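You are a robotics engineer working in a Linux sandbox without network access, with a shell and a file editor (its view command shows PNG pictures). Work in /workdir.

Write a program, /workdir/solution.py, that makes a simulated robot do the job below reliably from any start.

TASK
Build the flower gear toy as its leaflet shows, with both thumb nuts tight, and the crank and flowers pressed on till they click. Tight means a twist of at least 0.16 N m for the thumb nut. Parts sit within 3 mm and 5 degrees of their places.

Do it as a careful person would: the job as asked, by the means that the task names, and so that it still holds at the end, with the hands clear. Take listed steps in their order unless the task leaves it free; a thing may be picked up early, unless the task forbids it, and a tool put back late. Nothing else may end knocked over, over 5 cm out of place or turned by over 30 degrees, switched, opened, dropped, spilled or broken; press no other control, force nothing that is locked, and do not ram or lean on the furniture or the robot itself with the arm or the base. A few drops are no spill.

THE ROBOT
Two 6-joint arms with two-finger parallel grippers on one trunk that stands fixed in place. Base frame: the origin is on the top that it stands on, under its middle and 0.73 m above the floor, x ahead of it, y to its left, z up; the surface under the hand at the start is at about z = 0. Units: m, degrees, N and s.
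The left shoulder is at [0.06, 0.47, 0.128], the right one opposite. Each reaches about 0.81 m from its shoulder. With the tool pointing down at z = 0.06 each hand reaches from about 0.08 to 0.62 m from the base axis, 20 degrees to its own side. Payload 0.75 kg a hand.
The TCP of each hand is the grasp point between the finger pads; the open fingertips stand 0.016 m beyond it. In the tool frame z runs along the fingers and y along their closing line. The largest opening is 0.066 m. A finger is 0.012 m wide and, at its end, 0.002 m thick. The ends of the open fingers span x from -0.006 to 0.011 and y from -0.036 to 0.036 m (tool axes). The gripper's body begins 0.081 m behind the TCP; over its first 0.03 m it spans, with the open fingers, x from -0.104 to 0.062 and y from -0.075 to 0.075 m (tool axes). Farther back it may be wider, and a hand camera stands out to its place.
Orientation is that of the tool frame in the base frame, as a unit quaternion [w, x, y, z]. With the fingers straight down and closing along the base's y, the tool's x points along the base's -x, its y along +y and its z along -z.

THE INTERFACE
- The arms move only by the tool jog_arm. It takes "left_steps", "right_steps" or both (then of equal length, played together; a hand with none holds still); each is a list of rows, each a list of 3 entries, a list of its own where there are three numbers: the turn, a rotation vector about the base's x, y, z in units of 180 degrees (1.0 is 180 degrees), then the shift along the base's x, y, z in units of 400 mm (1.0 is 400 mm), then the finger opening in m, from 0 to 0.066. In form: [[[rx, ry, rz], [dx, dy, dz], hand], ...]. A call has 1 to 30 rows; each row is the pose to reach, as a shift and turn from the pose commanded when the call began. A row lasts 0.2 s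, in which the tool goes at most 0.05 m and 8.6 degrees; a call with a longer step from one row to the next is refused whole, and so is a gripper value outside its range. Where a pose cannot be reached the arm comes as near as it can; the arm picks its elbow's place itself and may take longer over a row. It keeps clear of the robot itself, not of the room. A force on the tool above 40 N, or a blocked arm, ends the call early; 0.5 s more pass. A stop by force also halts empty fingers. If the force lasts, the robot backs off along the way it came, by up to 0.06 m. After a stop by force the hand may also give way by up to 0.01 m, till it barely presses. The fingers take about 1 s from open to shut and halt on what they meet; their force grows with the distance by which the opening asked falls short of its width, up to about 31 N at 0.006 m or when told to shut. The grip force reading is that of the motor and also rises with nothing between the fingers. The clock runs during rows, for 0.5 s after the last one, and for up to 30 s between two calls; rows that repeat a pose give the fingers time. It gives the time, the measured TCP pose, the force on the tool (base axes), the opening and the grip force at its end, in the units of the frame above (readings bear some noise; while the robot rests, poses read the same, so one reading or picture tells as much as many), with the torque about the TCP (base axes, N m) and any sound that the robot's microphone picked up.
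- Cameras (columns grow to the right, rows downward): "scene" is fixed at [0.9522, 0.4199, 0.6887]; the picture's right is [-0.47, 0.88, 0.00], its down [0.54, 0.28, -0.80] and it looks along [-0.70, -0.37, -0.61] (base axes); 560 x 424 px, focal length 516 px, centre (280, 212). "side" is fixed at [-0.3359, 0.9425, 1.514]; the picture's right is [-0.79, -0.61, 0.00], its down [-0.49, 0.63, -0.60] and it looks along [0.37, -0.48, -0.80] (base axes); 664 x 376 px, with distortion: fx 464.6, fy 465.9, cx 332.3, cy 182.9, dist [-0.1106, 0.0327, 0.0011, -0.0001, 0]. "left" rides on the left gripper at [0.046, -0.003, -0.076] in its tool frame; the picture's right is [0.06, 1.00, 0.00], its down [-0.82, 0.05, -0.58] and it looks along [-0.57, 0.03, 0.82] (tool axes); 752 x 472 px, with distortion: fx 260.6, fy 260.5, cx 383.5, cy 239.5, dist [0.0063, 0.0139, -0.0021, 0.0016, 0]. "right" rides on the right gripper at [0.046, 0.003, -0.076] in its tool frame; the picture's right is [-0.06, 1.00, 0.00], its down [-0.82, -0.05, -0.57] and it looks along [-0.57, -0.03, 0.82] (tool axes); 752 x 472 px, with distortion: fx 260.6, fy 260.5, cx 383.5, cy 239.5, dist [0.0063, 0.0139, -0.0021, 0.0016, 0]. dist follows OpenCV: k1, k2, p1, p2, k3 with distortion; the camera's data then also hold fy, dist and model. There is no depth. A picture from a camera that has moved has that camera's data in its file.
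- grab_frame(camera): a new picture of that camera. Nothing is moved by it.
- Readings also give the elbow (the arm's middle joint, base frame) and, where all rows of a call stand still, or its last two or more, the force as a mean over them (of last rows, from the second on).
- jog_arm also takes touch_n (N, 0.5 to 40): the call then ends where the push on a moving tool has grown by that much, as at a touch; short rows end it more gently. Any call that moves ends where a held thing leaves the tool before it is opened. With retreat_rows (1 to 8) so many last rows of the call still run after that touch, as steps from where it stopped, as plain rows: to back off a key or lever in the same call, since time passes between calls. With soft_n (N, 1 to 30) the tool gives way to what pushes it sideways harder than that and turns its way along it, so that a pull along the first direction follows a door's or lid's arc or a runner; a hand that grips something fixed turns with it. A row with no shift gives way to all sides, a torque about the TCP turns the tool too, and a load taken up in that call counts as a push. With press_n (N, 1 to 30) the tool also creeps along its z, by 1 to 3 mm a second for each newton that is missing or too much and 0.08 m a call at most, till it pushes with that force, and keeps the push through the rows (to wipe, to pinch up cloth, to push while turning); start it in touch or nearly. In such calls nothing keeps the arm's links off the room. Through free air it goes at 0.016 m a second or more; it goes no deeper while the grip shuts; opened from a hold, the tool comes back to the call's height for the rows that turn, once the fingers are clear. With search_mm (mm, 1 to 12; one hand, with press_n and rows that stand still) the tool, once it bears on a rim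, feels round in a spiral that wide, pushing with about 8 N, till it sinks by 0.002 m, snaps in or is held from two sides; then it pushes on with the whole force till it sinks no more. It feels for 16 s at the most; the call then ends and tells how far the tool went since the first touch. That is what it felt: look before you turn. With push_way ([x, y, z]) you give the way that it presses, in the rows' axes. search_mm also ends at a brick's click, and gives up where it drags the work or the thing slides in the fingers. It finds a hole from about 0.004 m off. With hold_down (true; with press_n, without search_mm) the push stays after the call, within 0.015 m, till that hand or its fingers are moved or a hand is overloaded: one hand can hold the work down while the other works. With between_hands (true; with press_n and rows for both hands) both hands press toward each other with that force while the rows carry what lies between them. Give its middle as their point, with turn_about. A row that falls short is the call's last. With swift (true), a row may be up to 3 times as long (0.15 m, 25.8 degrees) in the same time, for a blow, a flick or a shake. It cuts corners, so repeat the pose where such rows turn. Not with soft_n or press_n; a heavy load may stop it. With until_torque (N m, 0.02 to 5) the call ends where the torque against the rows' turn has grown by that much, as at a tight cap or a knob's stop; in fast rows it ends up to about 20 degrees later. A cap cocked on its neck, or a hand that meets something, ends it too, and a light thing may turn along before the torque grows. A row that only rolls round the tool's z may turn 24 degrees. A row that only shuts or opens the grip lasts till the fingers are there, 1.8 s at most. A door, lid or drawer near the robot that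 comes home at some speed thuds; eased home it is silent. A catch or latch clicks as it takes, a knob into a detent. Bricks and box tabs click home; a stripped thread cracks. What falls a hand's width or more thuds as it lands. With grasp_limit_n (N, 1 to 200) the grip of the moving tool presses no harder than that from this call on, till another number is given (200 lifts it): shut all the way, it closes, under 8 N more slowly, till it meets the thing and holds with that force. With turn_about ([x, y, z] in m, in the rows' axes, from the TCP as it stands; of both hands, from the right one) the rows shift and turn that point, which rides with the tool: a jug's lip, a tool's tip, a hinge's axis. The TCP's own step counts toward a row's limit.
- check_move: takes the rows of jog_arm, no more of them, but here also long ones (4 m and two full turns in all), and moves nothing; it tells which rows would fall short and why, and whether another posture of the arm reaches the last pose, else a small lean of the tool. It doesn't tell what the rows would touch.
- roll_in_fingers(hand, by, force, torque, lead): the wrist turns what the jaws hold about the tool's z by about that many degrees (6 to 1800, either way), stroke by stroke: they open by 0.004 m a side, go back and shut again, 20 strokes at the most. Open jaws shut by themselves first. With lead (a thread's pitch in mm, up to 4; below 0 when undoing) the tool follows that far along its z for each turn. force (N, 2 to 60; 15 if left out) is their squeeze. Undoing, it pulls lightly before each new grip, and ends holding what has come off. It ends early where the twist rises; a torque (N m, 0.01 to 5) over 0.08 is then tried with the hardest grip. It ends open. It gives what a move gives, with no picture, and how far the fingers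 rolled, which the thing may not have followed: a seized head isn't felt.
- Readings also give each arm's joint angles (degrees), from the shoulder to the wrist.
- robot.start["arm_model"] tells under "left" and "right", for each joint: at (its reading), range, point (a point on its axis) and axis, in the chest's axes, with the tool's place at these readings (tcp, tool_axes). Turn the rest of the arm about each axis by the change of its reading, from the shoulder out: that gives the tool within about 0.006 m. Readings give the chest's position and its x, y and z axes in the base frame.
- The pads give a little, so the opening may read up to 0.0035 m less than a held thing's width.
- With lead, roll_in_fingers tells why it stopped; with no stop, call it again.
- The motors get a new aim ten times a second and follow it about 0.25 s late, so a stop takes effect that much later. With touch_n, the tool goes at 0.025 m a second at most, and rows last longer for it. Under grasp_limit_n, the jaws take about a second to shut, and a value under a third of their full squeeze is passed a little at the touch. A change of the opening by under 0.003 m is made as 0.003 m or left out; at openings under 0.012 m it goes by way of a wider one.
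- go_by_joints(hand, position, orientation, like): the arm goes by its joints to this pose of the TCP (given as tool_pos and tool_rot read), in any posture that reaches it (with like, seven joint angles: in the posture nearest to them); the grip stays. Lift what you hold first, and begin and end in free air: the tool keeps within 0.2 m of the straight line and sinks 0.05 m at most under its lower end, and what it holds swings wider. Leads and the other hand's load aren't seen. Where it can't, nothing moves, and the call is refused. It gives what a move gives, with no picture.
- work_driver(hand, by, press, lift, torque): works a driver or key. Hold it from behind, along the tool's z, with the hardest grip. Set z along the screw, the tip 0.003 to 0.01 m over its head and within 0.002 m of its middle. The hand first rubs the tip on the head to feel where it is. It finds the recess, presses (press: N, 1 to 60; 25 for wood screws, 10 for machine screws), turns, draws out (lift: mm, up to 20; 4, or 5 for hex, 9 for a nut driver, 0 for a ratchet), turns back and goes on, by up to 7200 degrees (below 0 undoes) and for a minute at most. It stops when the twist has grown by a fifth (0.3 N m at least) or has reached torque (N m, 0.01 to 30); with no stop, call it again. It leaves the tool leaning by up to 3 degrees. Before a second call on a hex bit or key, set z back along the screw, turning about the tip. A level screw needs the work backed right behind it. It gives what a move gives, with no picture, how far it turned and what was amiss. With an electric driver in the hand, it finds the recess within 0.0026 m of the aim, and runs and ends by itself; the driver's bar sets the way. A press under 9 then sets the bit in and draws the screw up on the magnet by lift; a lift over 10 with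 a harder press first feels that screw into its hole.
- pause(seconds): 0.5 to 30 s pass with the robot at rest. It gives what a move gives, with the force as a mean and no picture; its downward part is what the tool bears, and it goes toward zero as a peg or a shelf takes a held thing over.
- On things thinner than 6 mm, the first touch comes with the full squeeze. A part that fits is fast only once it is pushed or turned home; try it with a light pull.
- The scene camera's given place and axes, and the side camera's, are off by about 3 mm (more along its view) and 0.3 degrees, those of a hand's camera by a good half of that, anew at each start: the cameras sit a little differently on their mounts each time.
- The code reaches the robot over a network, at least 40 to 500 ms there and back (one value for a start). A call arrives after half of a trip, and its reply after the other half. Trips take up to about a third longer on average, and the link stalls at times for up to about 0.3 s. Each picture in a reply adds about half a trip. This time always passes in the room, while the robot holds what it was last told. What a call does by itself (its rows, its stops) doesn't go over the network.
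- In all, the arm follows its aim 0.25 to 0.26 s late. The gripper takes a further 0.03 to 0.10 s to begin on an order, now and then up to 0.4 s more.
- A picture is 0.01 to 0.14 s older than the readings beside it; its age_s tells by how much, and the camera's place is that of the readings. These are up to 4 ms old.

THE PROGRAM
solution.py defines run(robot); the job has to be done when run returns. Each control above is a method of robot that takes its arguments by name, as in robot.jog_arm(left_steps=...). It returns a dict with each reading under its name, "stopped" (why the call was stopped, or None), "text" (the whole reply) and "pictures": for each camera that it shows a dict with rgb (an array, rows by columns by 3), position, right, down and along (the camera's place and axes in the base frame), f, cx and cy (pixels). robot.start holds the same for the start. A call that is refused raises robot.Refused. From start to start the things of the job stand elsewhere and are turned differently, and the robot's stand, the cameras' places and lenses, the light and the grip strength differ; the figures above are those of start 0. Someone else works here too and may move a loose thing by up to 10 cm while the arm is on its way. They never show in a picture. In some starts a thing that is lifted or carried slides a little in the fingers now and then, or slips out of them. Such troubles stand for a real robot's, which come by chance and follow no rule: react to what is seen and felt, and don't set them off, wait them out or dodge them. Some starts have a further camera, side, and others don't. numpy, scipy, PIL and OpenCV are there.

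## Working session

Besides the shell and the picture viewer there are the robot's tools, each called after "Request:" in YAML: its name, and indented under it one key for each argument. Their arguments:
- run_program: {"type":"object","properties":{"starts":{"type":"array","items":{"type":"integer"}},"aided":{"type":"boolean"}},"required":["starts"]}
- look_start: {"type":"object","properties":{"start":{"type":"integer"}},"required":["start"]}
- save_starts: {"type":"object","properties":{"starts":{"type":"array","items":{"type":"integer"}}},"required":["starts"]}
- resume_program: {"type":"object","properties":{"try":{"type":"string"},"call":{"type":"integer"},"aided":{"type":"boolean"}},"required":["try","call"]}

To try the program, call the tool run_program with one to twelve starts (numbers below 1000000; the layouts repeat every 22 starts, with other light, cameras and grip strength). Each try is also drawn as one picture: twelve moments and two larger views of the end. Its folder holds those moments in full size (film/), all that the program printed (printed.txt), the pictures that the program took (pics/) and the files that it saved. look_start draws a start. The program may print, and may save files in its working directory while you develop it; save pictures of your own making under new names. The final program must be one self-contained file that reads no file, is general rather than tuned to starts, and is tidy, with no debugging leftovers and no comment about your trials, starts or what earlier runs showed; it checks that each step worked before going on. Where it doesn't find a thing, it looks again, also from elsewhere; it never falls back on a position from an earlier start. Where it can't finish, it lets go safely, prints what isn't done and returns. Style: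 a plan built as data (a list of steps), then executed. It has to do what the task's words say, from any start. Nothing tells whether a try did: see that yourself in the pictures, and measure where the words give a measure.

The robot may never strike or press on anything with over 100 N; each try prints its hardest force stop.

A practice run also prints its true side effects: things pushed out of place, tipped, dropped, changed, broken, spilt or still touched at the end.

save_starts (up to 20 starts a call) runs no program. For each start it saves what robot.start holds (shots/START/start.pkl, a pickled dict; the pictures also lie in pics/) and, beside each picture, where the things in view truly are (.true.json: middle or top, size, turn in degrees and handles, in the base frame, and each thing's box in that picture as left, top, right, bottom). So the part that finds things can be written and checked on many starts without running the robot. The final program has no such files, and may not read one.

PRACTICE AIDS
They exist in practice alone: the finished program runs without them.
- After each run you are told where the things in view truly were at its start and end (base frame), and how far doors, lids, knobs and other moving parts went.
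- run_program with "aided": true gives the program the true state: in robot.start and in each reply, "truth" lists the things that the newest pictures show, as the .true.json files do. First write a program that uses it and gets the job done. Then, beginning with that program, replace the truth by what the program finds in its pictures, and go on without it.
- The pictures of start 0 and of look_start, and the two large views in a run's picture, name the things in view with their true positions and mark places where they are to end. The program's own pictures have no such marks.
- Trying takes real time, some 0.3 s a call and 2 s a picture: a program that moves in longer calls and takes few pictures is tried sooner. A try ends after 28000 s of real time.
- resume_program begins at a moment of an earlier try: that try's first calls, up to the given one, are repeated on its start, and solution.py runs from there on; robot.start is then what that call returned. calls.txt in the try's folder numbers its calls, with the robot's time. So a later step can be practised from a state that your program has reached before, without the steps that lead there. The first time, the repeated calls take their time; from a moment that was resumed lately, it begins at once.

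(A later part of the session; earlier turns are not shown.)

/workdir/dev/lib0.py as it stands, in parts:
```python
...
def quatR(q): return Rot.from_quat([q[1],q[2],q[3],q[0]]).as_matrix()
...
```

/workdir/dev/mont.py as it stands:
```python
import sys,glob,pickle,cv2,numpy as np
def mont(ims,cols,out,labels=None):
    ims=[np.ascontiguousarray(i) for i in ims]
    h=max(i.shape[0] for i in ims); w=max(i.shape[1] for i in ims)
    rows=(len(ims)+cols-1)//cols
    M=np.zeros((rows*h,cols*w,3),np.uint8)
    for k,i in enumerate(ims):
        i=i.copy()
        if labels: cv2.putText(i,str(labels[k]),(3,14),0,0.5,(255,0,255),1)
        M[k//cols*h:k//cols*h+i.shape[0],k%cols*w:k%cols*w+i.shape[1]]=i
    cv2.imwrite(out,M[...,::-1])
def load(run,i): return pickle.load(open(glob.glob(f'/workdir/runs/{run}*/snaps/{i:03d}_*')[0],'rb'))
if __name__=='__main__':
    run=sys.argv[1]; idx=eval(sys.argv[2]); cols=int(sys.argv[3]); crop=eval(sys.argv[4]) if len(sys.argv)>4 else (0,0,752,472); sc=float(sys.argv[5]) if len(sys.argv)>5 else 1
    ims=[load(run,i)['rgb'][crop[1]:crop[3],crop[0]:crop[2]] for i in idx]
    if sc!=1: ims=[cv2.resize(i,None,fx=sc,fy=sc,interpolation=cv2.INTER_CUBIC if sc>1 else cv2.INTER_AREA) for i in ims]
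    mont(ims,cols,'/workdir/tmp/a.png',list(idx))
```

Request:
run_program:
  starts: [1,2,5]

```text
start 1: the program ran to its end; ended at 435 s after 466 calls; force stops 0; side effects: none; picture: runs/006_start1/film.png
truly, at the start (base frame, m): gear toy base middle [0.284, -0.035, 0.027], turned -93.0 degrees; green hub gear middle [0.289, 0.174, 0.034], turned 175.0 degrees; red hub gear middle [0.409, 0.373, 0.034], turned 107.0 degrees; yellow hub gear middle [0.279, 0.329, 0.034], turned 117.0 degrees; blue hub gear middle [0.388, 0.266, 0.034], turned 168.0 degrees; pink hub gear middle [0.309, 0.46, 0.011], turned 160.0 degrees; bridge strip middle [0.394, -0.011, 0.018], turned -91.0 degrees; gift sign middle [0.242, -0.427, 0.026], turned -89.0 degrees; green crank middle [0.375, -0.47, 0.025], turned -70.0 degrees; red flower middle [0.284, -0.436, 0.028], turned -64.0 degrees; yellow flower middle [0.418, -0.366, 0.028], turned 12.0 degrees; blue flower middle [0.349, -0.408, 0.028], turned -1.0 degrees; pink flower middle [0.342, -0.315, 0.028], turned 170.0 degrees; thumb nut middle [0.179, -0.023, 0.007], turned -97.0 degrees; thumb nut middle [0.288, -0.266, 0.024], turned -12.0 degrees; bridge rest middle [0.394, -0.011, 0.007], turned -91.0 degrees
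truly, at the end (base frame, m): gear toy base middle [0.284, -0.035, 0.027], turned -93.0 degrees; green hub gear middle [0.289, 0.174, 0.034], turned 175.0 degrees; red hub gear middle [0.409, 0.373, 0.034], turned 107.0 degrees; yellow hub gear middle [0.279, 0.329, 0.034], turned 117.0 degrees; blue hub gear middle [0.388, 0.266, 0.034], turned 168.0 degrees; steel axle middle [0.225, 0.21, 0.022], turned -90.0 degrees; pink hub gear middle [0.309, 0.46, 0.011], turned 160.0 degrees; bridge strip middle [0.394, -0.011, 0.018], turned -91.0 degrees; gift sign middle [0.242, -0.427, 0.026], turned -89.0 degrees; green crank middle [0.375, -0.47, 0.025], turned -70.0 degrees; red flower middle [0.284, -0.436, 0.028], turned -64.0 degrees; yellow flower middle [0.418, -0.366, 0.028], turned 12.0 degrees; blue flower middle [0.349, -0.408, 0.028], turned -1.0 degrees; pink flower middle [0.342, -0.315, 0.028], turned 170.0 degrees; thumb nut middle [0.179, -0.023, 0.007], turned -97.0 degrees; thumb nut middle [0.288, -0.266, 0.024], turned -12.0 degrees

start 2: the program ran to its end; ended at 422 s after 466 calls; force stops 0; side effects: none; picture: runs/006_start2/film.png
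truly, at the start (base frame, m): gear toy base middle [0.28, -0.025, 0.027], turned -90.0 degrees; green hub gear middle [0.287, 0.243, 0.034], turned -85.0 degrees; red hub gear middle [0.39, 0.393, 0.034], turned 67.0 degrees; yellow hub gear middle [0.28, 0.356, 0.034], turned -51.0 degrees; blue hub gear middle [0.371, 0.193, 0.034], turned 33.0 degrees; pink hub gear middle [0.373, 0.295, 0.034], turned -17.0 degrees; bridge strip middle [0.4, -0.025, 0.018], turned -90.0 degrees; gift sign middle [0.235, -0.4, 0.026], turned -90.0 degrees; green crank middle [0.38, -0.179, 0.008], turned -98.0 degrees; red flower middle [0.391, -0.356, 0.028], turned -135.0 degrees; yellow flower middle [0.303, -0.438, 0.028], turned -135.0 degrees; blue flower middle [0.33, -0.375, 0.028], turned 41.0 degrees; pink flower middle [0.276, -0.298, 0.028], turned -90.0 degrees; thumb nut middle [0.185, -0.221, 0.007], turned -46.0 degrees; thumb nut middle [0.204, -0.329, 0.024], turned -15.0 degrees; bridge rest middle [0.4, -0.025, 0.007], turned -90.0 degrees
truly, at the end (base frame, m): gear toy base middle [0.28, -0.025, 0.027], turned -90.0 degrees; green hub gear middle [0.287, 0.243, 0.034], turned -85.0 degrees; red hub gear middle [0.39, 0.393, 0.034], turned 67.0 degrees; yellow hub gear middle [0.28, 0.356, 0.034], turned -51.0 degrees; blue hub gear middle [0.371, 0.193, 0.034], turned 33.0 degrees; steel axle middle [0.22, 0.202, 0.022], turned -85.0 degrees; pink hub gear middle [0.373, 0.295, 0.034], turned -17.0 degrees; bridge strip middle [0.4, -0.025, 0.018], turned -90.0 degrees; gift sign middle [0.235, -0.4, 0.026], turned -90.0 degrees; green crank middle [0.38, -0.179, 0.008], turned -98.0 degrees; red flower middle [0.391, -0.356, 0.028], turned -135.0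 degrees; yellow flower middle [0.303, -0.438, 0.028], turned -135.0 degrees; blue flower middle [0.33, -0.375, 0.028], turned 41.0 degrees; pink flower middle [0.276, -0.298, 0.028], turned -90.0 degrees; thumb nut middle [0.185, -0.221, 0.007], turned -46.0 degrees; thumb nut middle [0.204, -0.329, 0.024], turned -15.0 degrees

start 5: the program ran to its end; ended at 648 s after 466 calls; force stops 0; side effects: none; picture: runs/006_start5/film.png
truly, at the start (base frame, m): gear toy base middle [0.286, -0.02, 0.027], turned -94.0 degrees; green hub gear middle [0.282, 0.238, 0.034], turned -88.0 degrees; red hub gear middle [0.37, 0.415, 0.032], turned 84.0 degrees; yellow hub gear middle [0.281, 0.397, 0.034], turned 110.0 degrees; blue hub gear middle [0.368, 0.211, 0.034], turned -37.0 degrees; pink hub gear middle [0.37, 0.286, 0.034], turned -20.0 degrees; bridge strip middle [0.4, -0.025, 0.018], turned -90.0 degrees; gift sign middle [0.235, -0.4, 0.026], turned -90.0 degrees; green crank middle [0.429, -0.212, 0.008], turned -77.0 degrees; red flower middle [0.392, -0.296, 0.028], turned -66.0 degrees; yellow flower middle [0.337, -0.391, 0.028], turned 115.0 degrees; blue flower middle [0.413, -0.428, 0.028], turned 27.0 degrees; pink flower middle [0.311, -0.222, 0.028], turned -126.0 degrees; thumb nut middle [0.18, -0.248, 0.007], turned 56.0 degrees; thumb nut middle [0.221, -0.337, 0.024], turned 12.0 degrees; gear toy leaflet middle [0.542, 0.057, 0.133], turned -91.0 degrees
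truly, at the end (base frame, m): gear toy base middle [0.286, -0.02, 0.027], turned -94.0 degrees; green hub gear middle [0.282, 0.238, 0.034], turned -88.0 degrees; red hub gear middle [0.37, 0.415, 0.032], turned 84.0 degrees; yellow hub gear middle [0.281, 0.397, 0.034], turned 110.0 degrees; blue hub gear middle [0.368, 0.211, 0.034], turned -37.0 degrees; pink hub gear middle [0.37, 0.286, 0.034], turned -20.0 degrees; bridge strip middle [0.4, -0.025, 0.018], turned -90.0 degrees; gift sign middle [0.235, -0.4, 0.026], turned -90.0 degrees; green crank middle [0.429, -0.212, 0.008], turned -77.0 degrees; red flower middle [0.392, -0.296, 0.028], turned -66.0 degrees; yellow flower middle [0.337, -0.391, 0.028], turned 115.0 degrees; blue flower middle [0.413, -0.428, 0.028], turned 27.0 degrees; pink flower middle [0.311, -0.222, 0.028], turned -126.0 degrees; thumb nut middle [0.18, -0.248, 0.007], turned 56.0 degrees; thumb nut middle [0.221, -0.337, 0.024], turned 12.0 degrees; gear board middle [0.295, 0.283, 0.009], turned -88.0 degrees
```

```bash
cd /workdir; ls -la --time-style=full-iso runs/006_start*/solution.py runs/006_start*/log.pkl; python3 - <<'E'
import sys; sys.path.insert(0,'dev')
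from mont import *
from lib0 import *
np.set_printoptions(precision=2,suppress=True,linewidth=200)
d0=load('006_start1',36); 
for i in list(range(36,62))+list(range(85,115)):
    d=load('006_start1',i); r=d['read']
    print(i,(d['cmd']['left'][0]-d0['cmd']['left'][0])*1000,(np.array(r['left_tool_pos'])-d0['cmd']['left'][0])*1000, r.get('left_mean force'), np.array(r['left_joint angles'])[[0,1,3,4,5,6]], np.degrees(Rot.from_matrix(quatR(r['left_tool_rot'])@d['cmd']['left'][1].T).as_rotvec()))
E
```

```text
-rw-r--r-- 1 agent agent 591103 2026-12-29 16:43:15.640593772 +0000 runs/006_start1/log.pkl
-rw-r--r-- 1 agent agent   1621 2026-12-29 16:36:56.124503134 +0000 runs/006_start1/solution.py
-rw-r--r-- 1 agent agent 592234 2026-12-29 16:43:18.536593878 +0000 runs/006_start2/log.pkl
-rw-r--r-- 1 agent agent   1621 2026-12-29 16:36:57.947758275 +0000 runs/006_start2/solution.py
-rw-r--r-- 1 agent agent 592005 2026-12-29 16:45:59.116599747 +0000 runs/006_start5/log.pkl
-rw-r--r-- 1 agent agent   1621 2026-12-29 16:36:57.870984000 +0000 runs/006_start5/solution.py
36 [0. 0. 0.] [-1.   2.8 -5.8] None [63.2 16.7 95.9 -9.4 50.1 28. ] [ 0.53  0.92 -0.14]
37 [1. 0. 0.] [-1.3  3.  -5.8] None [63.2 16.7 95.9 -9.3 50.2 27.8] [ 0.55  0.92 -0.24]
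38 [2. 0. 0.] [-1.   3.3 -5.8] None [63.1 16.6 95.9 -9.2 50.3 27.5] [ 0.67  0.87 -0.33]
39 [3. 0. 0.] [-0.9  3.3 -5.5] None [63.1 16.6 95.9 -9.2 50.3 27.5] [ 0.67  0.87 -0.33]
40 [4. 0. 0.] [ 0.3  3.6 -4.7] None [62.9 16.6 95.8 -9.1 50.4 27.3] [ 0.67  0.87 -0.33]
41 [5. 0. 0.] [ 1.4  3.9 -4. ] None [62.7 16.6 95.7 -9.1 50.5 27.2] [ 0.55  0.92 -0.24]
42 [6. 0. 0.] [ 2.2  3.  -2.7] None [62.7 16.6 95.5 -9.  50.5 27.2] [ 0.26  0.78 -0.27]
43 [5. 0. 0.] [ 2.4  3.  -2.5] None [62.7 16.6 95.4 -9.  50.5 27.1] [ 0.26  0.78 -0.27]
44 [4. 0. 0.] [ 2.4  2.9 -2.3] None [62.7 16.6 95.4 -9.  50.5 27.1] [ 0.26  0.78 -0.27]
45 [3. 0. 0.] [ 2.4  2.9 -2.2] None [62.7 16.6 95.4 -9.  50.5 27.2] [ 0.26  0.78 -0.27]
46 [2. 0. 0.] [ 2.3  2.9 -2.2] None [62.7 16.6 95.4 -9.  50.5 27.2] [ 0.26  0.78 -0.27]
47 [1. 0. 0.] [ 1.6  2.5 -2. ] None [62.8 16.5 95.4 -9.  50.5 27.3] [ 0.3   0.89 -0.28]
48 [0. 0. 0.] [-0.2  1.5 -2. ] None [63.1 16.5 95.4 -9.  50.5 27.6] [ 0.3   0.89 -0.28]
49 [-1.  0.  0.] [-0.7  1.5 -2.1] None [63.1 16.5 95.4 -9.1 50.5 27.7] [ 0.28  0.89 -0.17]
50 [-2.  0.  0.] [-2.2  0.8 -2.2] None [63.4 16.5 95.5 -9.1 50.5 27.9] [ 0.3   0.89 -0.28]
51 [-3.  0.  0.] [-3.1  1.7 -3.5] None [63.4 16.5 95.8 -9.2 50.5 28. ] [ 0.42  0.96 -0.16]
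52 [-4.  0.  0.] [-4.   2.3 -3.9] None [63.5 16.4 95.9 -9.2 50.5 28.1] [ 0.48  1.06 -0.27]
53 [-5.  0.  0.] [-4.9  1.8 -4. ] None [63.6 16.4 95.9 -9.3 50.5 28.3] [ 0.48  1.06 -0.27]
54 [-6.  0.  0.] [-6.1  2.2 -5. ] None [63.8 16.4 96.1 -9.3 50.5 28.5] [ 0.7   1.   -0.19]
55 [-5.  0.  0.] [-6.1  2.3 -4.9] None [63.8 16.4 96.1 -9.3 50.5 28.5] [ 0.7   1.   -0.19]
56 [-4.  0.  0.] [-6.2  2.3 -4.9] None [63.8 16.3 96.2 -9.3 50.5 28.5] [ 0.7   1.   -0.19]
57 [-3.  0.  0.] [-6.2  2.4 -4.7] None [63.8 16.3 96.2 -9.3 50.5 28.4] [ 0.59  1.02 -0.25]
58 [-2.  0.  0.] [-5.4  3.  -4.3] None [63.6 16.3 96.2 -9.3 50.5 28.2] [ 0.57  0.91 -0.35]
59 [-1.  0.  0.] [-5.4  2.9 -4.1] None [63.6 16.3 96.1 -9.3 50.5 28.2] [ 0.55  0.92 -0.24]
60 [0. 0. 0.] [-3.5  3.6 -4. ] None [63.4 16.3 96.1 -9.3 50.5 27.9] [ 0.67  0.87 -0.33]
61 [0. 1. 0.] [-3.4  3.5 -3.7] None [63.4 16.3 96.1 -9.3 50.5 27.9] [ 0.67  0.87 -0.33]
85 [0. 0. 1.] [-2.4  0.5 -0.5] None [63.5 16.3 95.4 -9.2 50.7 27.9] [ 0.15  0.82 -0.29]
86 [0. 0. 2.] [-2.4  0.7 -0.5] None [63.5 16.3 95.4 -9.2 50.7 27.9] [ 0.15  0.82 -0.29]
87 [0. 0. 3.] [-3.   1.  -0.4] None [63.5 16.3 95.4 -9.2 50.8 27.9] [ 0.26  0.78 -0.27]
88 [0. 0. 4.] [-3.1  1.4 -0.4] None [63.4 16.3 95.4 -9.2 51.  27.8] [ 0.42  0.84 -0.36]
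89 [0. 0. 5.] [-3.1  2.1 -0.4] None [63.4 16.3 95.4 -9.2 51.2 27.8] [ 0.67  0.87 -0.33]
90 [0. 0. 6.] [-3.6  2.7 -0.5] None [63.4 16.2 95.4 -9.2 51.4 27.8] [ 0.71  0.98 -0.34]
91 [0. 0. 5.] [-3.4  2.6 -0.1] None [63.4 16.2 95.4 -9.2 51.4 27.7] [ 0.71  0.98 -0.34]
92 [0. 0. 4.] [-2.9  3.   0.2] None [63.4 16.2 95.4 -9.2 51.4 27.7] [ 0.71  0.98 -0.34]
93 [0. 0. 3.] [-2.8  2.2  0.5] None [63.4 16.2 95.4 -9.2 51.2 27.7] [ 0.57  0.91 -0.35]
94 [0. 0. 2.] [-2.7  2.1  0.6] None [63.4 16.2 95.4 -9.2 51.1 27.7] [ 0.42  0.84 -0.36]
95 [0. 0. 1.] [-2.4  1.1  0.7] None [63.4 16.2 95.5 -9.2 50.7 27.7] [ 0.12  0.69 -0.43]
96 [0. 0. 0.] [-2.3  0.9  0.6] None [63.4 16.1 95.5 -9.2 50.6 27.7] [ 0.12  0.69 -0.43]
97 [ 0.  0. -1.] [-2.3  1.   0.5] None [63.4 16.1 95.5 -9.2 50.6 27.7] [ 0.12  0.69 -0.43]
98 [ 0.  0. -2.] [-2.8  1.3 -0.7] None [63.4 16.1 95.8 -9.2 50.3 27.7] [ 0.12  0.69 -0.43]
99 [ 0.  0. -3.] [-2.7  1.3 -0.8] None [63.4 16.1 95.8 -9.2 50.2 27.7] [-0.02  0.62 -0.44]
100 [ 0.  0. -4.] [-2.6  0.9 -0.8] None [63.3 16.1 95.8 -9.2 50.1 27.7] [-0.13  0.66 -0.46]
101 [ 0.  0. -5.] [-2.3  1.2 -1.9] None [63.3 16.1 96.  -9.2 49.8 27.7] [-0.23  0.7  -0.47]
102 [ 0.  0. -6.] [-2.2  0.9 -2. ] None [63.3 16.2 96.1 -9.2 49.7 27.8] [-0.29  0.6  -0.36]
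103 [ 0.  0. -5.] [-2.2  1.1 -2.2] None [63.3 16.2 96.1 -9.2 49.7 27.8] [-0.29  0.6  -0.36]
104 [ 0.  0. -4.] [-2.3  1.1 -2.3] None [63.3 16.2 96.1 -9.2 49.7 27.8] [-0.29  0.6  -0.36]
105 [ 0.  0. -3.] [-2.4  1.8 -2.6] None [63.3 16.2 96.1 -9.2 49.9 27.8] [-0.02  0.62 -0.44]
106 [ 0.  0. -2.] [-2.4  2.1 -2.6] None [63.3 16.2 96.1 -9.2 50.  27.8] [-0.    0.73 -0.34]
107 [ 0.  0. -1.] [-2.6  2.5 -2.7] None [63.3 16.2 96.1 -9.2 50.1 27.8] [ 0.15  0.82 -0.29]
108 [0. 0. 0.] [-3.   3.1 -2.8] None [63.3 16.2 96.1 -9.2 50.3 27.8] [ 0.3   0.89 -0.28]
109 [-0.15 -1.24  1.23] [-1.3  1.2  1. ] None [63.3 16.2 95.4 -9.2 50.7 27.8] [-0.01  0.76 -0.19]
110 [-0.02 -4.63  3.33] [-1.3 -1.   4.9] None [63.4 16.2 94.6 -9.2 51.3 27.8] [-0.05  0.65 -0.19]
111 [-4.48  3.28  3.13] [-6.9  6.1 -3. ] None [63.6 15.6 96.9 -9.3 50.5 28.1] [ 0.71  0.98 -0.34]
112 [ 4.24  1.64 -3.39] [ 2.3  4.9 -1.1] None [62.6 15.9 96.2 -9.  49.8 27.2] [-0.05  0.65 -0.19]
113 [-0.58 -0.61  1.32] [-3.4  2.4  0.8] None [63.4 15.9 95.8 -9.2 50.7 28. ] [ 0.15  0.82 -0.29]
114 [-1.19  1.76 -2.96] [-3.2  4.6 -3.6] None [63.3 15.9 96.7 -9.3 49.8 28. ] [ 0.13  0.83 -0.18]
```

```bash
cd /workdir; cat > dev/geo0.py <<'E'
import numpy as np, cv2, pickle, glob
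from scipy.spatial.transform import Rotation as Rot
from scipy.optimize import least_squares
from lib0 import *
np.set_printoptions(precision=2,suppress=True,linewidth=200)
def rv(v): return Rot.from_rotvec(v).as_matrix()
class Cam:
    def __init__(s,d):
        s.rgb=d['rgb']; s.p=np.array(d['position'],float); s.R=Rot.from_matrix(np.column_stack([d['right'],d['down'],d['along']])).as_matrix()
        s.f=np.array([d['f'],d.get('fy',d['f'])]); s.c=np.array([d['cx'],d['cy']])-0.5*0; s.k=np.array(d.get('dist',[0]*5),float)
        s.p0,s.R0=s.p.copy(),s.R.copy()
    def pix(s,Q):
        x=Q[...,0]/Q[...,2]; y=Q[...,1]/Q[...,2]; r=x*x+y*y; k=s.k
        g=1+r*(k[0]+r*(k[1]+r*k[4]))
        return np.stack([x*g+2*k[2]*x*y+k[3]*(r+2*x*x),y*g+k[2]*(r+2*y*y)+2*k[3]*x*y],-1)*s.f+s.c
    def proj(s,P): return s.pix((P-s.p)@s.R)
    def rays(s,uv):
        K=np.array([[s.f[0],0,s.c[0]],[0,s.f[1],s.c[1]],[0,0,1]])
        x=cv2.undistortPointsIter(np.array(uv,float).reshape(-1,1,2),K,s.k,None,None,(3,20,1e-9)).reshape(-1,2)
        d=np.c_[x,np.ones(len(x))]@s.R.T
        return d/np.linalg.norm(d,axis=1)[:,None]
    def hit(s,uv,z):
        d=s.rays(uv); return s.p+d*((z-s.p[2])/d[:,2])[:,None]
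def ortho(c,z,x0,x1,y0,y1,res):
    X,Y=np.meshgrid(np.arange(x1,x0,-res),np.arange(y1,y0,-res),indexing='ij')
    uv=c.proj(np.stack([X,Y,0*X+z],-1)).astype(np.float32)
    return cv2.remap(c.rgb,uv[...,0],uv[...,1],cv2.INTER_CUBIC)
E
python3 - <<'E'
import sys; sys.path.insert(0,'dev')
from geo0 import *
from mont import *
ims=[]
for i in list(range(0,10))+list(range(115,125)):
    d=load('006_start2',i); c=Cam(d); im=c.rgb.copy()
    P=np.array([[0.28+a*0.058,-0.025+b*0.16,0.02] for a,b in [(-1,-1),(-1,1),(1,1),(1,-1),(-1,-1)]])
    P=np.concatenate([np.linspace(P[k],P[k+1],20) for k in range(4)])
    cv2.polylines(im,[c.proj(P).astype(np.int32)],False,(0,255,0),1)
    ims.append(cv2.resize(im[:330],None,fx=.5,fy=.5,interpolation=cv2.INTER_AREA))
mont(ims,4,'tmp/a.png')
E
```

```text
(no output)
```

View /workdir/tmp/a.png

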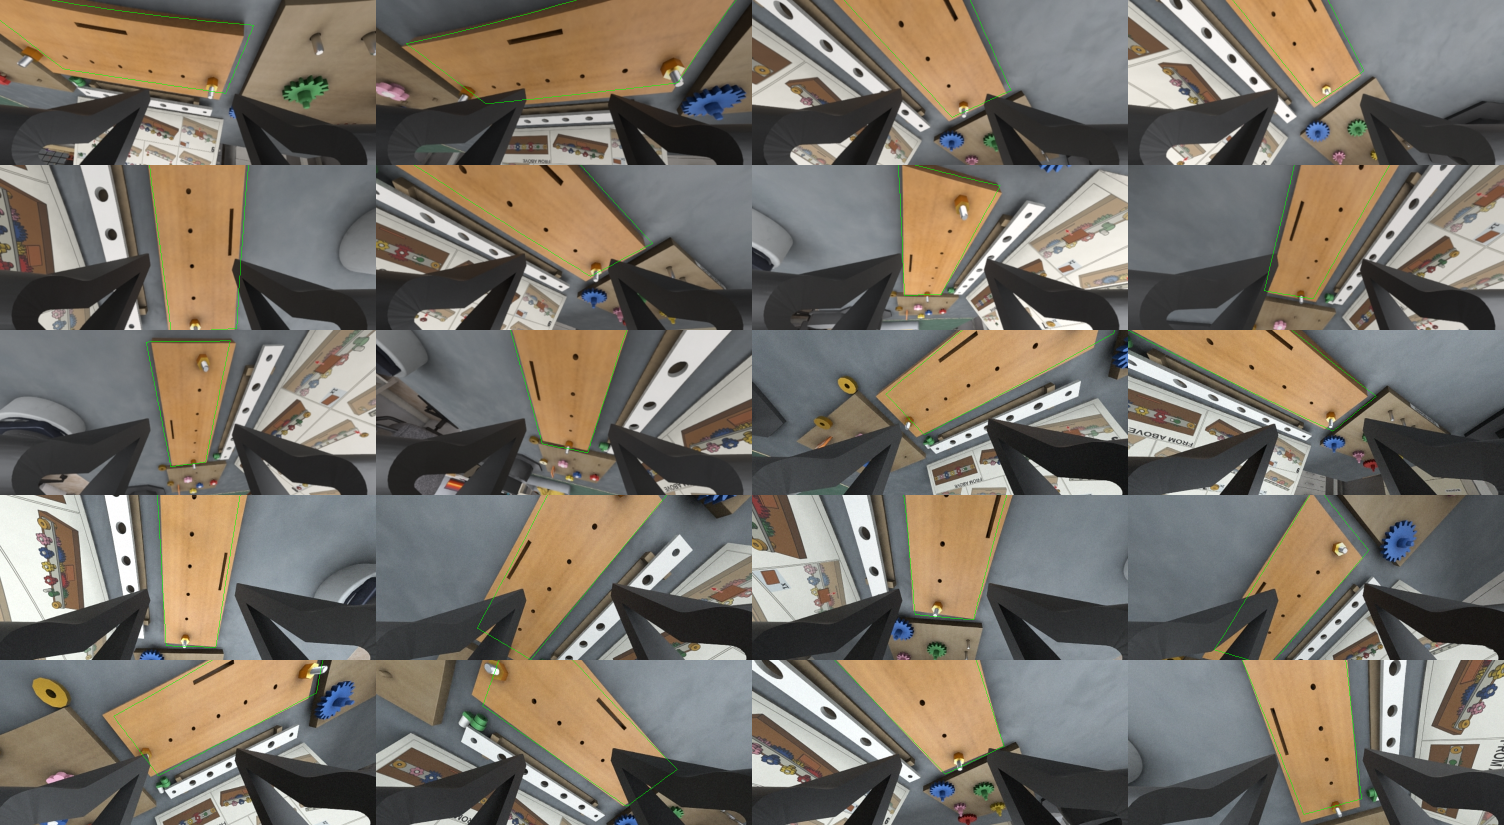

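```bash
cd /workdir; cat >> dev/geo0.py <<'E'
def fingermask(cam):
    m=np.zeros((472,752),np.uint8)
    L=[(296,170),(300,205),(170,472),(0,472),(0,205),(110,205)]; Rr=[(460,182),(457,210),(575,472),(752,472),(752,250),(600,225)]
    if cam=='right': L=[(298,184),(303,215),(200,472),(0,472),(0,250),(150,228)]; Rr=[(462,175),(458,205),(590,472),(752,472),(752,210),(640,212)]
    cv2.fillPoly(m,[np.array(L),np.array(Rr)],1); return cv2.dilate(m,np.ones((9,9)))
def rect(x0,x1,y0,y1,z,step=0.004):
    C=np.array([[x0,y0,z],[x1,y0,z],[x1,y1,z],[x0,y1,z],[x0,y0,z]]);P=[];T=[]
    for a,b in zip(C,C[1:]):
        L=np.linalg.norm(b-a); n=max(1,int(L/step)); t=(np.arange(n)+.5)/n
        P.append(a+t[:,None]*(b-a)); T.append(np.tile((b-a)/L,(n,1)))
    return np.concatenate(P),np.concatenate(T)
def circ(x,y,z,r,n=12,sg=1):
    a=np.arange(n)*2*np.pi/n
    return np.c_[x+r*np.cos(a),y+r*np.sin(a),z+0*a],sg*np.c_[-np.sin(a),np.cos(a),0*a]
def measure(c,img,mask,P,T,rad):
    Q=(P-c.p)@c.R; ok=(Q[:,2]>0.02)&(np.hypot(Q[:,0],Q[:,1])<1.75*Q[:,2])
    uv=c.proj(P); t=c.proj(P+1e-5*T)-uv; t/=np.linalg.norm(t,axis=1)[:,None]; n=np.c_[-t[:,1],t[:,0]]
    ok&=(uv[:,0]>4)&(uv[:,0]<747)&(uv[:,1]>4)&(uv[:,1]<467)
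    s=np.arange(-rad-1,rad+1.01,0.5)
    G=uv[:,None,None]+s[None,:,None,None]*n[:,None,None]+np.array([-1,0,1.])[None,None,:,None]*t[:,None,None]
    G=G.reshape(len(P),-1,2).astype(np.float32)
    V=cv2.remap(img,G[...,0],G[...,1],cv2.INTER_LINEAR,borderMode=cv2.BORDER_REPLICATE).reshape(len(P),len(s),3).mean(2)
    M=cv2.remap(mask,G[...,0],G[...,1],cv2.INTER_NEAREST,borderValue=1).reshape(len(P),len(s),3).max(2)
    g=V[:,:-2]-V[:,2:]; g[M[:,1:-1]>0]=0
    k=np.argmax(g[:,1:-1],1)+1; i=np.arange(len(P)); a,b,cc=g[i,k-1],g[i,k],g[i,k+1]
    off=s[k+1]+0.25*(a-cc)/np.minimum(a-2*b+cc,-1e-6)
    ok&=(b>4)&(a>0)&(cc>0)
    return ok,uv+off[:,None]*n,n
def fitcam(c,cam,P,T,rads=(35,20,10,5,3,2),img=None):
    if img is None:
        f=c.rgb.astype(np.float32); img=cv2.GaussianBlur(f[...,0]-0.5*f[...,2],(0,0),0.7)
    mask=fingermask(cam)
    for rad in rads:
        ok,m,n=measure(c,img,mask,P,T,rad); p1,R1=c.p.copy(),c.R.copy()
        def res(x):
            c.p=p1+x[:3]*1e-3; c.R=rv(x[3:]*np.pi/180)@R1
            return np.r_[((c.proj(P[ok])-m[ok])*n[ok]).sum(1),(c.p-c.p0)/0.03,Rot.from_matrix(c.R@c.R0.T).as_rotvec()/0.15]
        r=least_squares(res,np.zeros(6),loss='cauchy',f_scale=max(0.3,rad/6)); e=res(r.x)[:-6]
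    return ok,m,n,e
def toworld(P,T,x,y,yaw): R=Rz(yaw); return P@R.T+[x,y,0],T@R.T
E
python3 - <<'E'
import sys; sys.path.insert(0,'dev')
from geo0 import *
from mont import *
P,T=toworld(*rect(-.16,.16,-.058,.058,0.02),0.28,-0.025,-90)
ims=[]
for i in list(range(0,36))+list(range(115,151)):
    d=load('006_start2',i); c=Cam(d)
    ok,m,n,e=fitcam(c,d['cam'],P,T)
    cnt=[int((np.abs(e[(np.abs(T[ok]@t)>.9)&((T[ok]@t)>0)])<0.6).sum()) for t in ([1,0,0],[-1,0,0],[0,1,0],[0,-1,0])]
    if min(cnt)>5:
        print(i,ok.sum(),cnt,np.median(np.abs(e)).round(2),(c.p-c.p0)*1000,np.degrees(Rot.from_matrix(c.R@c.R0.T).as_rotvec()))
        ims.append(ortho(c,0.02,0.28-0.07,0.28+0.07,-0.025-0.17,-0.025+0.17,0.0002))
M=np.median(ims,0).astype(np.uint8)
cv2.imwrite('tmp/a.png',M[...,::-1])
g=M[...,0].astype(float); mask=(g<110).astype(np.uint8)
n,l,st,ce=cv2.connectedComponentsWithStats(mask)
for k in range(1,n):
    if st[k,4]>100: print('u',ce[k,0]*0.2-170,'v',70-ce[k,1]*0.2,st[k,2:4]*0.2,2*np.sqrt(st[k,4]/np.pi)*0.2)
E
```

```text
0 170 [14, 29, 69, 55] 0.06 [-0.21  4.29 -4.23] [0.33 2.09 1.48]
1 141 [19, 20, 45, 57] 0.05 [ 0.4   4.07 -3.26] [-0.11  1.99  1.03]
6 200 [26, 27, 80, 64] 0.08 [-0.4   4.57 -4.31] [-1.05  1.49  1.18]
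8 218 [26, 29, 80, 80] 0.07 [ 0.08  4.27 -4.63] [-1.12  1.76  0.59]
14 172 [12, 29, 50, 79] 0.05 [ 0.13  4.52 -4.37] [0.37 2.1  1.21]
15 159 [18, 21, 51, 67] 0.06 [2.61 3.93 1.48] [-1.93  1.85  0.28]
21 158 [12, 13, 80, 52] 0.04 [1.54 3.74 1.44] [-1.72  1.53  0.22]
23 164 [19, 29, 80, 33] 0.04 [-0.59  3.56 -3.05] [-1.36  1.78  0.31]
26 151 [8, 18, 80, 45] 0.04 [ 1.49  4.17 -0.54] [-1.6   1.72 -0.02]
27 138 [10, 14, 72, 42] 0.04 [2.06 3.45 1.91] [-1.68  1.67  0.26]
29 174 [26, 17, 80, 49] 0.05 [ 1.26  4.04 -1.93] [-1.44  1.9   0.32]
31 137 [8, 7, 80, 42] 0.04 [ 2.91  3.97 -0.83] [-0.71  2.72  0.33]
121 143 [16, 9, 79, 38] 0.04 [-5.39  5.25 -8.52] [ 0.87 -2.8   1.92]
127 133 [10, 9, 69, 44] 0.04 [-7.68  5.28 -9.02] [ 1.08 -2.81  2.4 ]
130 136 [14, 9, 80, 30] 0.04 [-2.44  6.43 -7.23] [ 0.68 -2.31  2.37]
131 144 [13, 8, 76, 47] 0.03 [ -5.72   5.97 -10.86] [ 1.01 -2.58  0.98]
132 155 [18, 23, 51, 62] 0.04 [ -7.01   5.84 -10.31] [ 1.23 -2.3   2.09]
134 132 [11, 9, 80, 31] 0.04 [-7.77  5.52 -8.1 ] [ 1.01 -3.11  1.72]
138 205 [24, 25, 73, 79] 0.08 [-7.18  6.36 -9.55] [ 0.76 -1.78  2.96]
146 152 [12, 12, 74, 52] 0.04 [-6.68  6.52 -9.16] [ 0.84 -1.72  3.04]
147 155 [21, 18, 68, 47] 0.05 [-6.84  5.93 -8.75] [ 1.02 -2.53  2.56]
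u -0.7321151995962225 v -2.3610562591675546 [340. 140.] 113.65013460957697
u -135.44215148188803 v 9.159385290889134 [ 9.2 13.6] 6.811523251824759
u -94.23445255474452 v 11.974014598540144 [6.  5.8] 5.90650180104463
u -42.638914027149326 v 11.985822021116142 [5.8 5.8] 5.810878825649053
u 5.947175572519086 v 11.988091603053427 [5.6 5.8] 5.775714334353913
u 51.52926829268296 v 11.989024390243898 [5.8 5.8] 5.780121595074854
u 94.06794258373208 v 11.965550239234446 [5.6 5.8] 5.650915658719203
u -0.27306249999998045 v -44.015156250000004 [60.   4.6] 18.0540666735282
```

View /workdir/tmp/a.png

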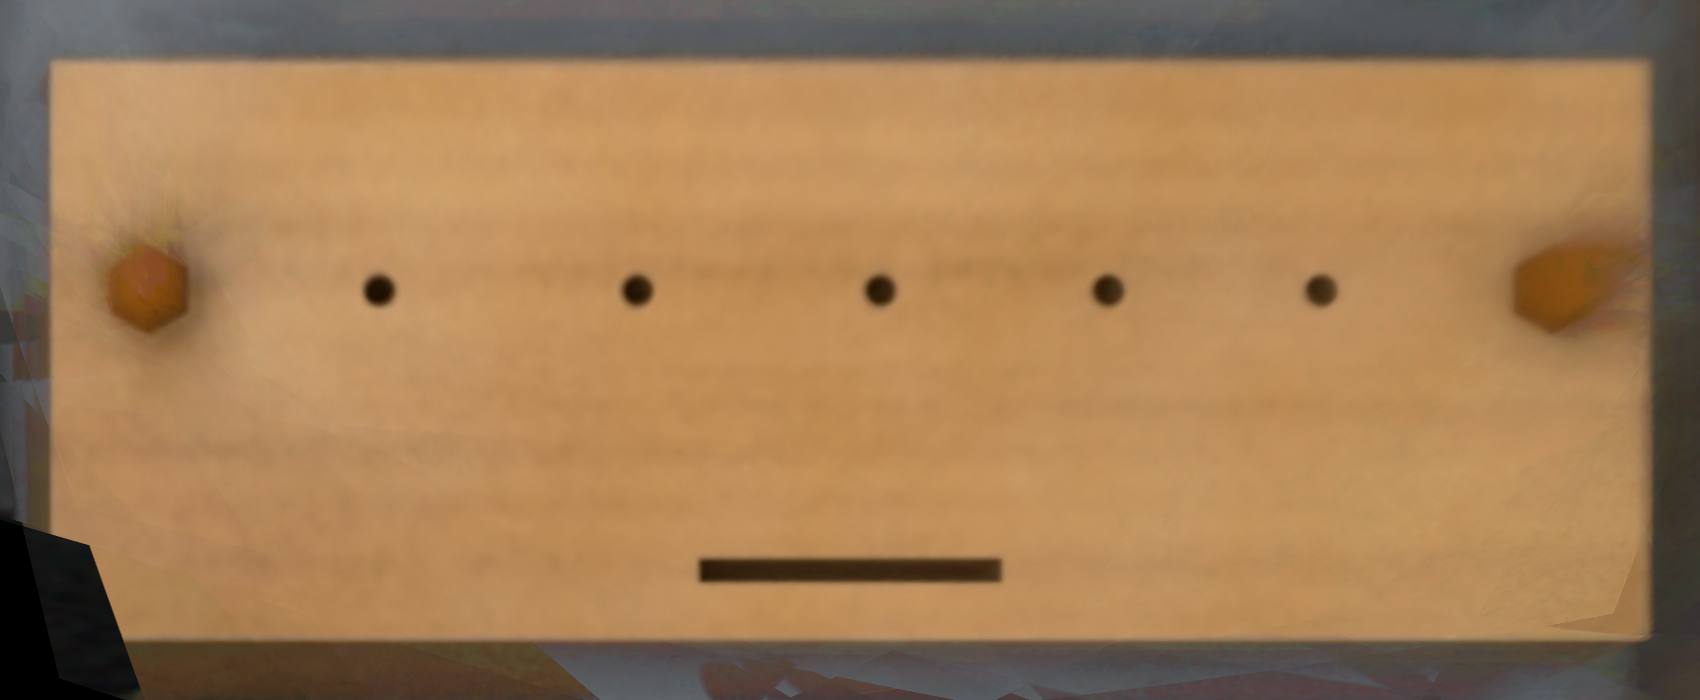

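```bash
cd /workdir; cat >> dev/geo0.py <<'E'
def basemodel(z=0.02):
    L=[rect(-.16,.16,-.058,.058,z)]
    p,t=rect(-.0303,.0303,-.0464,-.0416,z,0.003); L.append((p,-t))
    for u in (-94.2,-42.6,6.0,51.6,94.2): L.append(circ(u/1000,0.012,z,0.0031,12,-1))
    return np.concatenate([l[0] for l in L]),np.concatenate([l[1] for l in L])
L1,L2,L3=np.hypot(0.3,0.06),0.3,0.1997
def fk(h,q):
    sg=1 if h=='left' else -1; q=np.array(q,float)
    R=Rz(-sg*q[0]); p=np.array([0.06,0.47*sg,0.128]); pts=[p]; ax=[R@[0,0,-sg]]
    R=R@Ry(q[1]); pts.append(p); ax.append(R[:,1]); p=p+R@[0.06,0,0.3]
    R=R@Ry(q[2]); pts.append(p); ax.append(R[:,1]); p=p+R@[0,0,L2]
    R=R@Rz(-sg*q[3]); pts.append(p); ax.append(-sg*R[:,2])
    R=R@Ry(q[4]); pts.append(p); ax.append(R[:,1])
    R=R@Rz(-sg*q[5]); pts.append(p); ax.append(-sg*R[:,2]); p=p+R@[0,0,L3]
    return p,R,np.array(pts),np.array(ax)
def ik(h,p,R,q0):
    q=np.array(q0,float)
    for _ in range(8):
        a,B,pts,ax=fk(h,q); J=np.vstack([np.cross(ax,a-pts).T,ax.T])
        q+=np.degrees(np.linalg.solve(J,np.r_[p-a,Rot.from_matrix(R@B.T).as_rotvec()]))
    return q
def joints(d,h): return np.array(d['read'][h+'_joint angles'])[[0,1,3,4,5,6]]
E
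cat > tmp/cal.py <<'E'
import sys; sys.path.insert(0,'dev')
from geo0 import *
from mont import *
out={}
for run,pose in (('006_start1',(0.284,-0.035,-93)),('006_start2',(0.28,-0.025,-90)),('006_start5',(0.286,-0.02,-94))):
    P,T=toworld(*basemodel(),*pose); res=[]
    for i in range(230):
        d=load(run,i); c=Cam(d); h=d['cam']
        if i%115: 
            c.p=c.p0+last[0]; c.R=last[1]@c.R0
        ok,m,n,e=fitcam(c,h,P[:218],T[:218],(25,14,8,4) if i%115<37 else (5,))
        ok,m,n,e=fitcam(c,h,P,T,(8,4,2,2) if i%115<37 else (3,2))
        good=(np.abs(e)<0.4).sum()
        if good>100 and good>0.75*ok.sum() or i%115==0: last=(c.p-c.p0,c.R@c.R0.T)
        del d['rgb']; res.append((d,c.p0,c.R0,c.p,c.R,good,ok.sum()))
    out[run]=res
pickle.dump(out,open('tmp/cal.pkl','wb'))
E
time python3 tmp/cal.py; python3 - <<'E'
import sys; sys.path.insert(0,'dev')
from geo0 import *
out=pickle.load(open('tmp/cal.pkl','rb'))
for h,o in (('left',0),('right',115)):
    A=[]
    for d,p0,R0,p,R,good,n in out['006_start2'][o:o+36]:
        tp=np.array(d['read'][h+'_tool_pos']); tR=quatR(d['read'][h+'_tool_rot']); a,B,_,_=fk(h,joints(d,h))
        A.append(np.r_[(a-tp)*1000,np.degrees(Rot.from_matrix(B@tR.T).as_rotvec()),tR.T@(p0-tp)*1000,np.degrees(Rot.from_matrix(tR.T@R0).as_rotvec())])
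    print(np.mean(A,0).round(3)); print(np.std(A,0))
E
```

```text
[ -0.04  -0.43  -0.09   0.03   0.01  -0.05  46.24  -2.48 -77.11 -28.06 -26.43  83.69]
[0.27 0.18 0.26 0.07 0.04 0.06 0.45 0.28 0.22 0.08 0.07 0.06]
[  0.13   0.39  -0.22  -0.01   0.03   0.05  46.05   2.53 -77.09 -26.88 -28.52  90.28]
[0.3  0.23 0.34 0.07 0.07 0.06 0.48 0.48 0.24 0.06 0.06 0.04]
real	0m31.574s
user	0m29.422s
sys	0m0.882s
```

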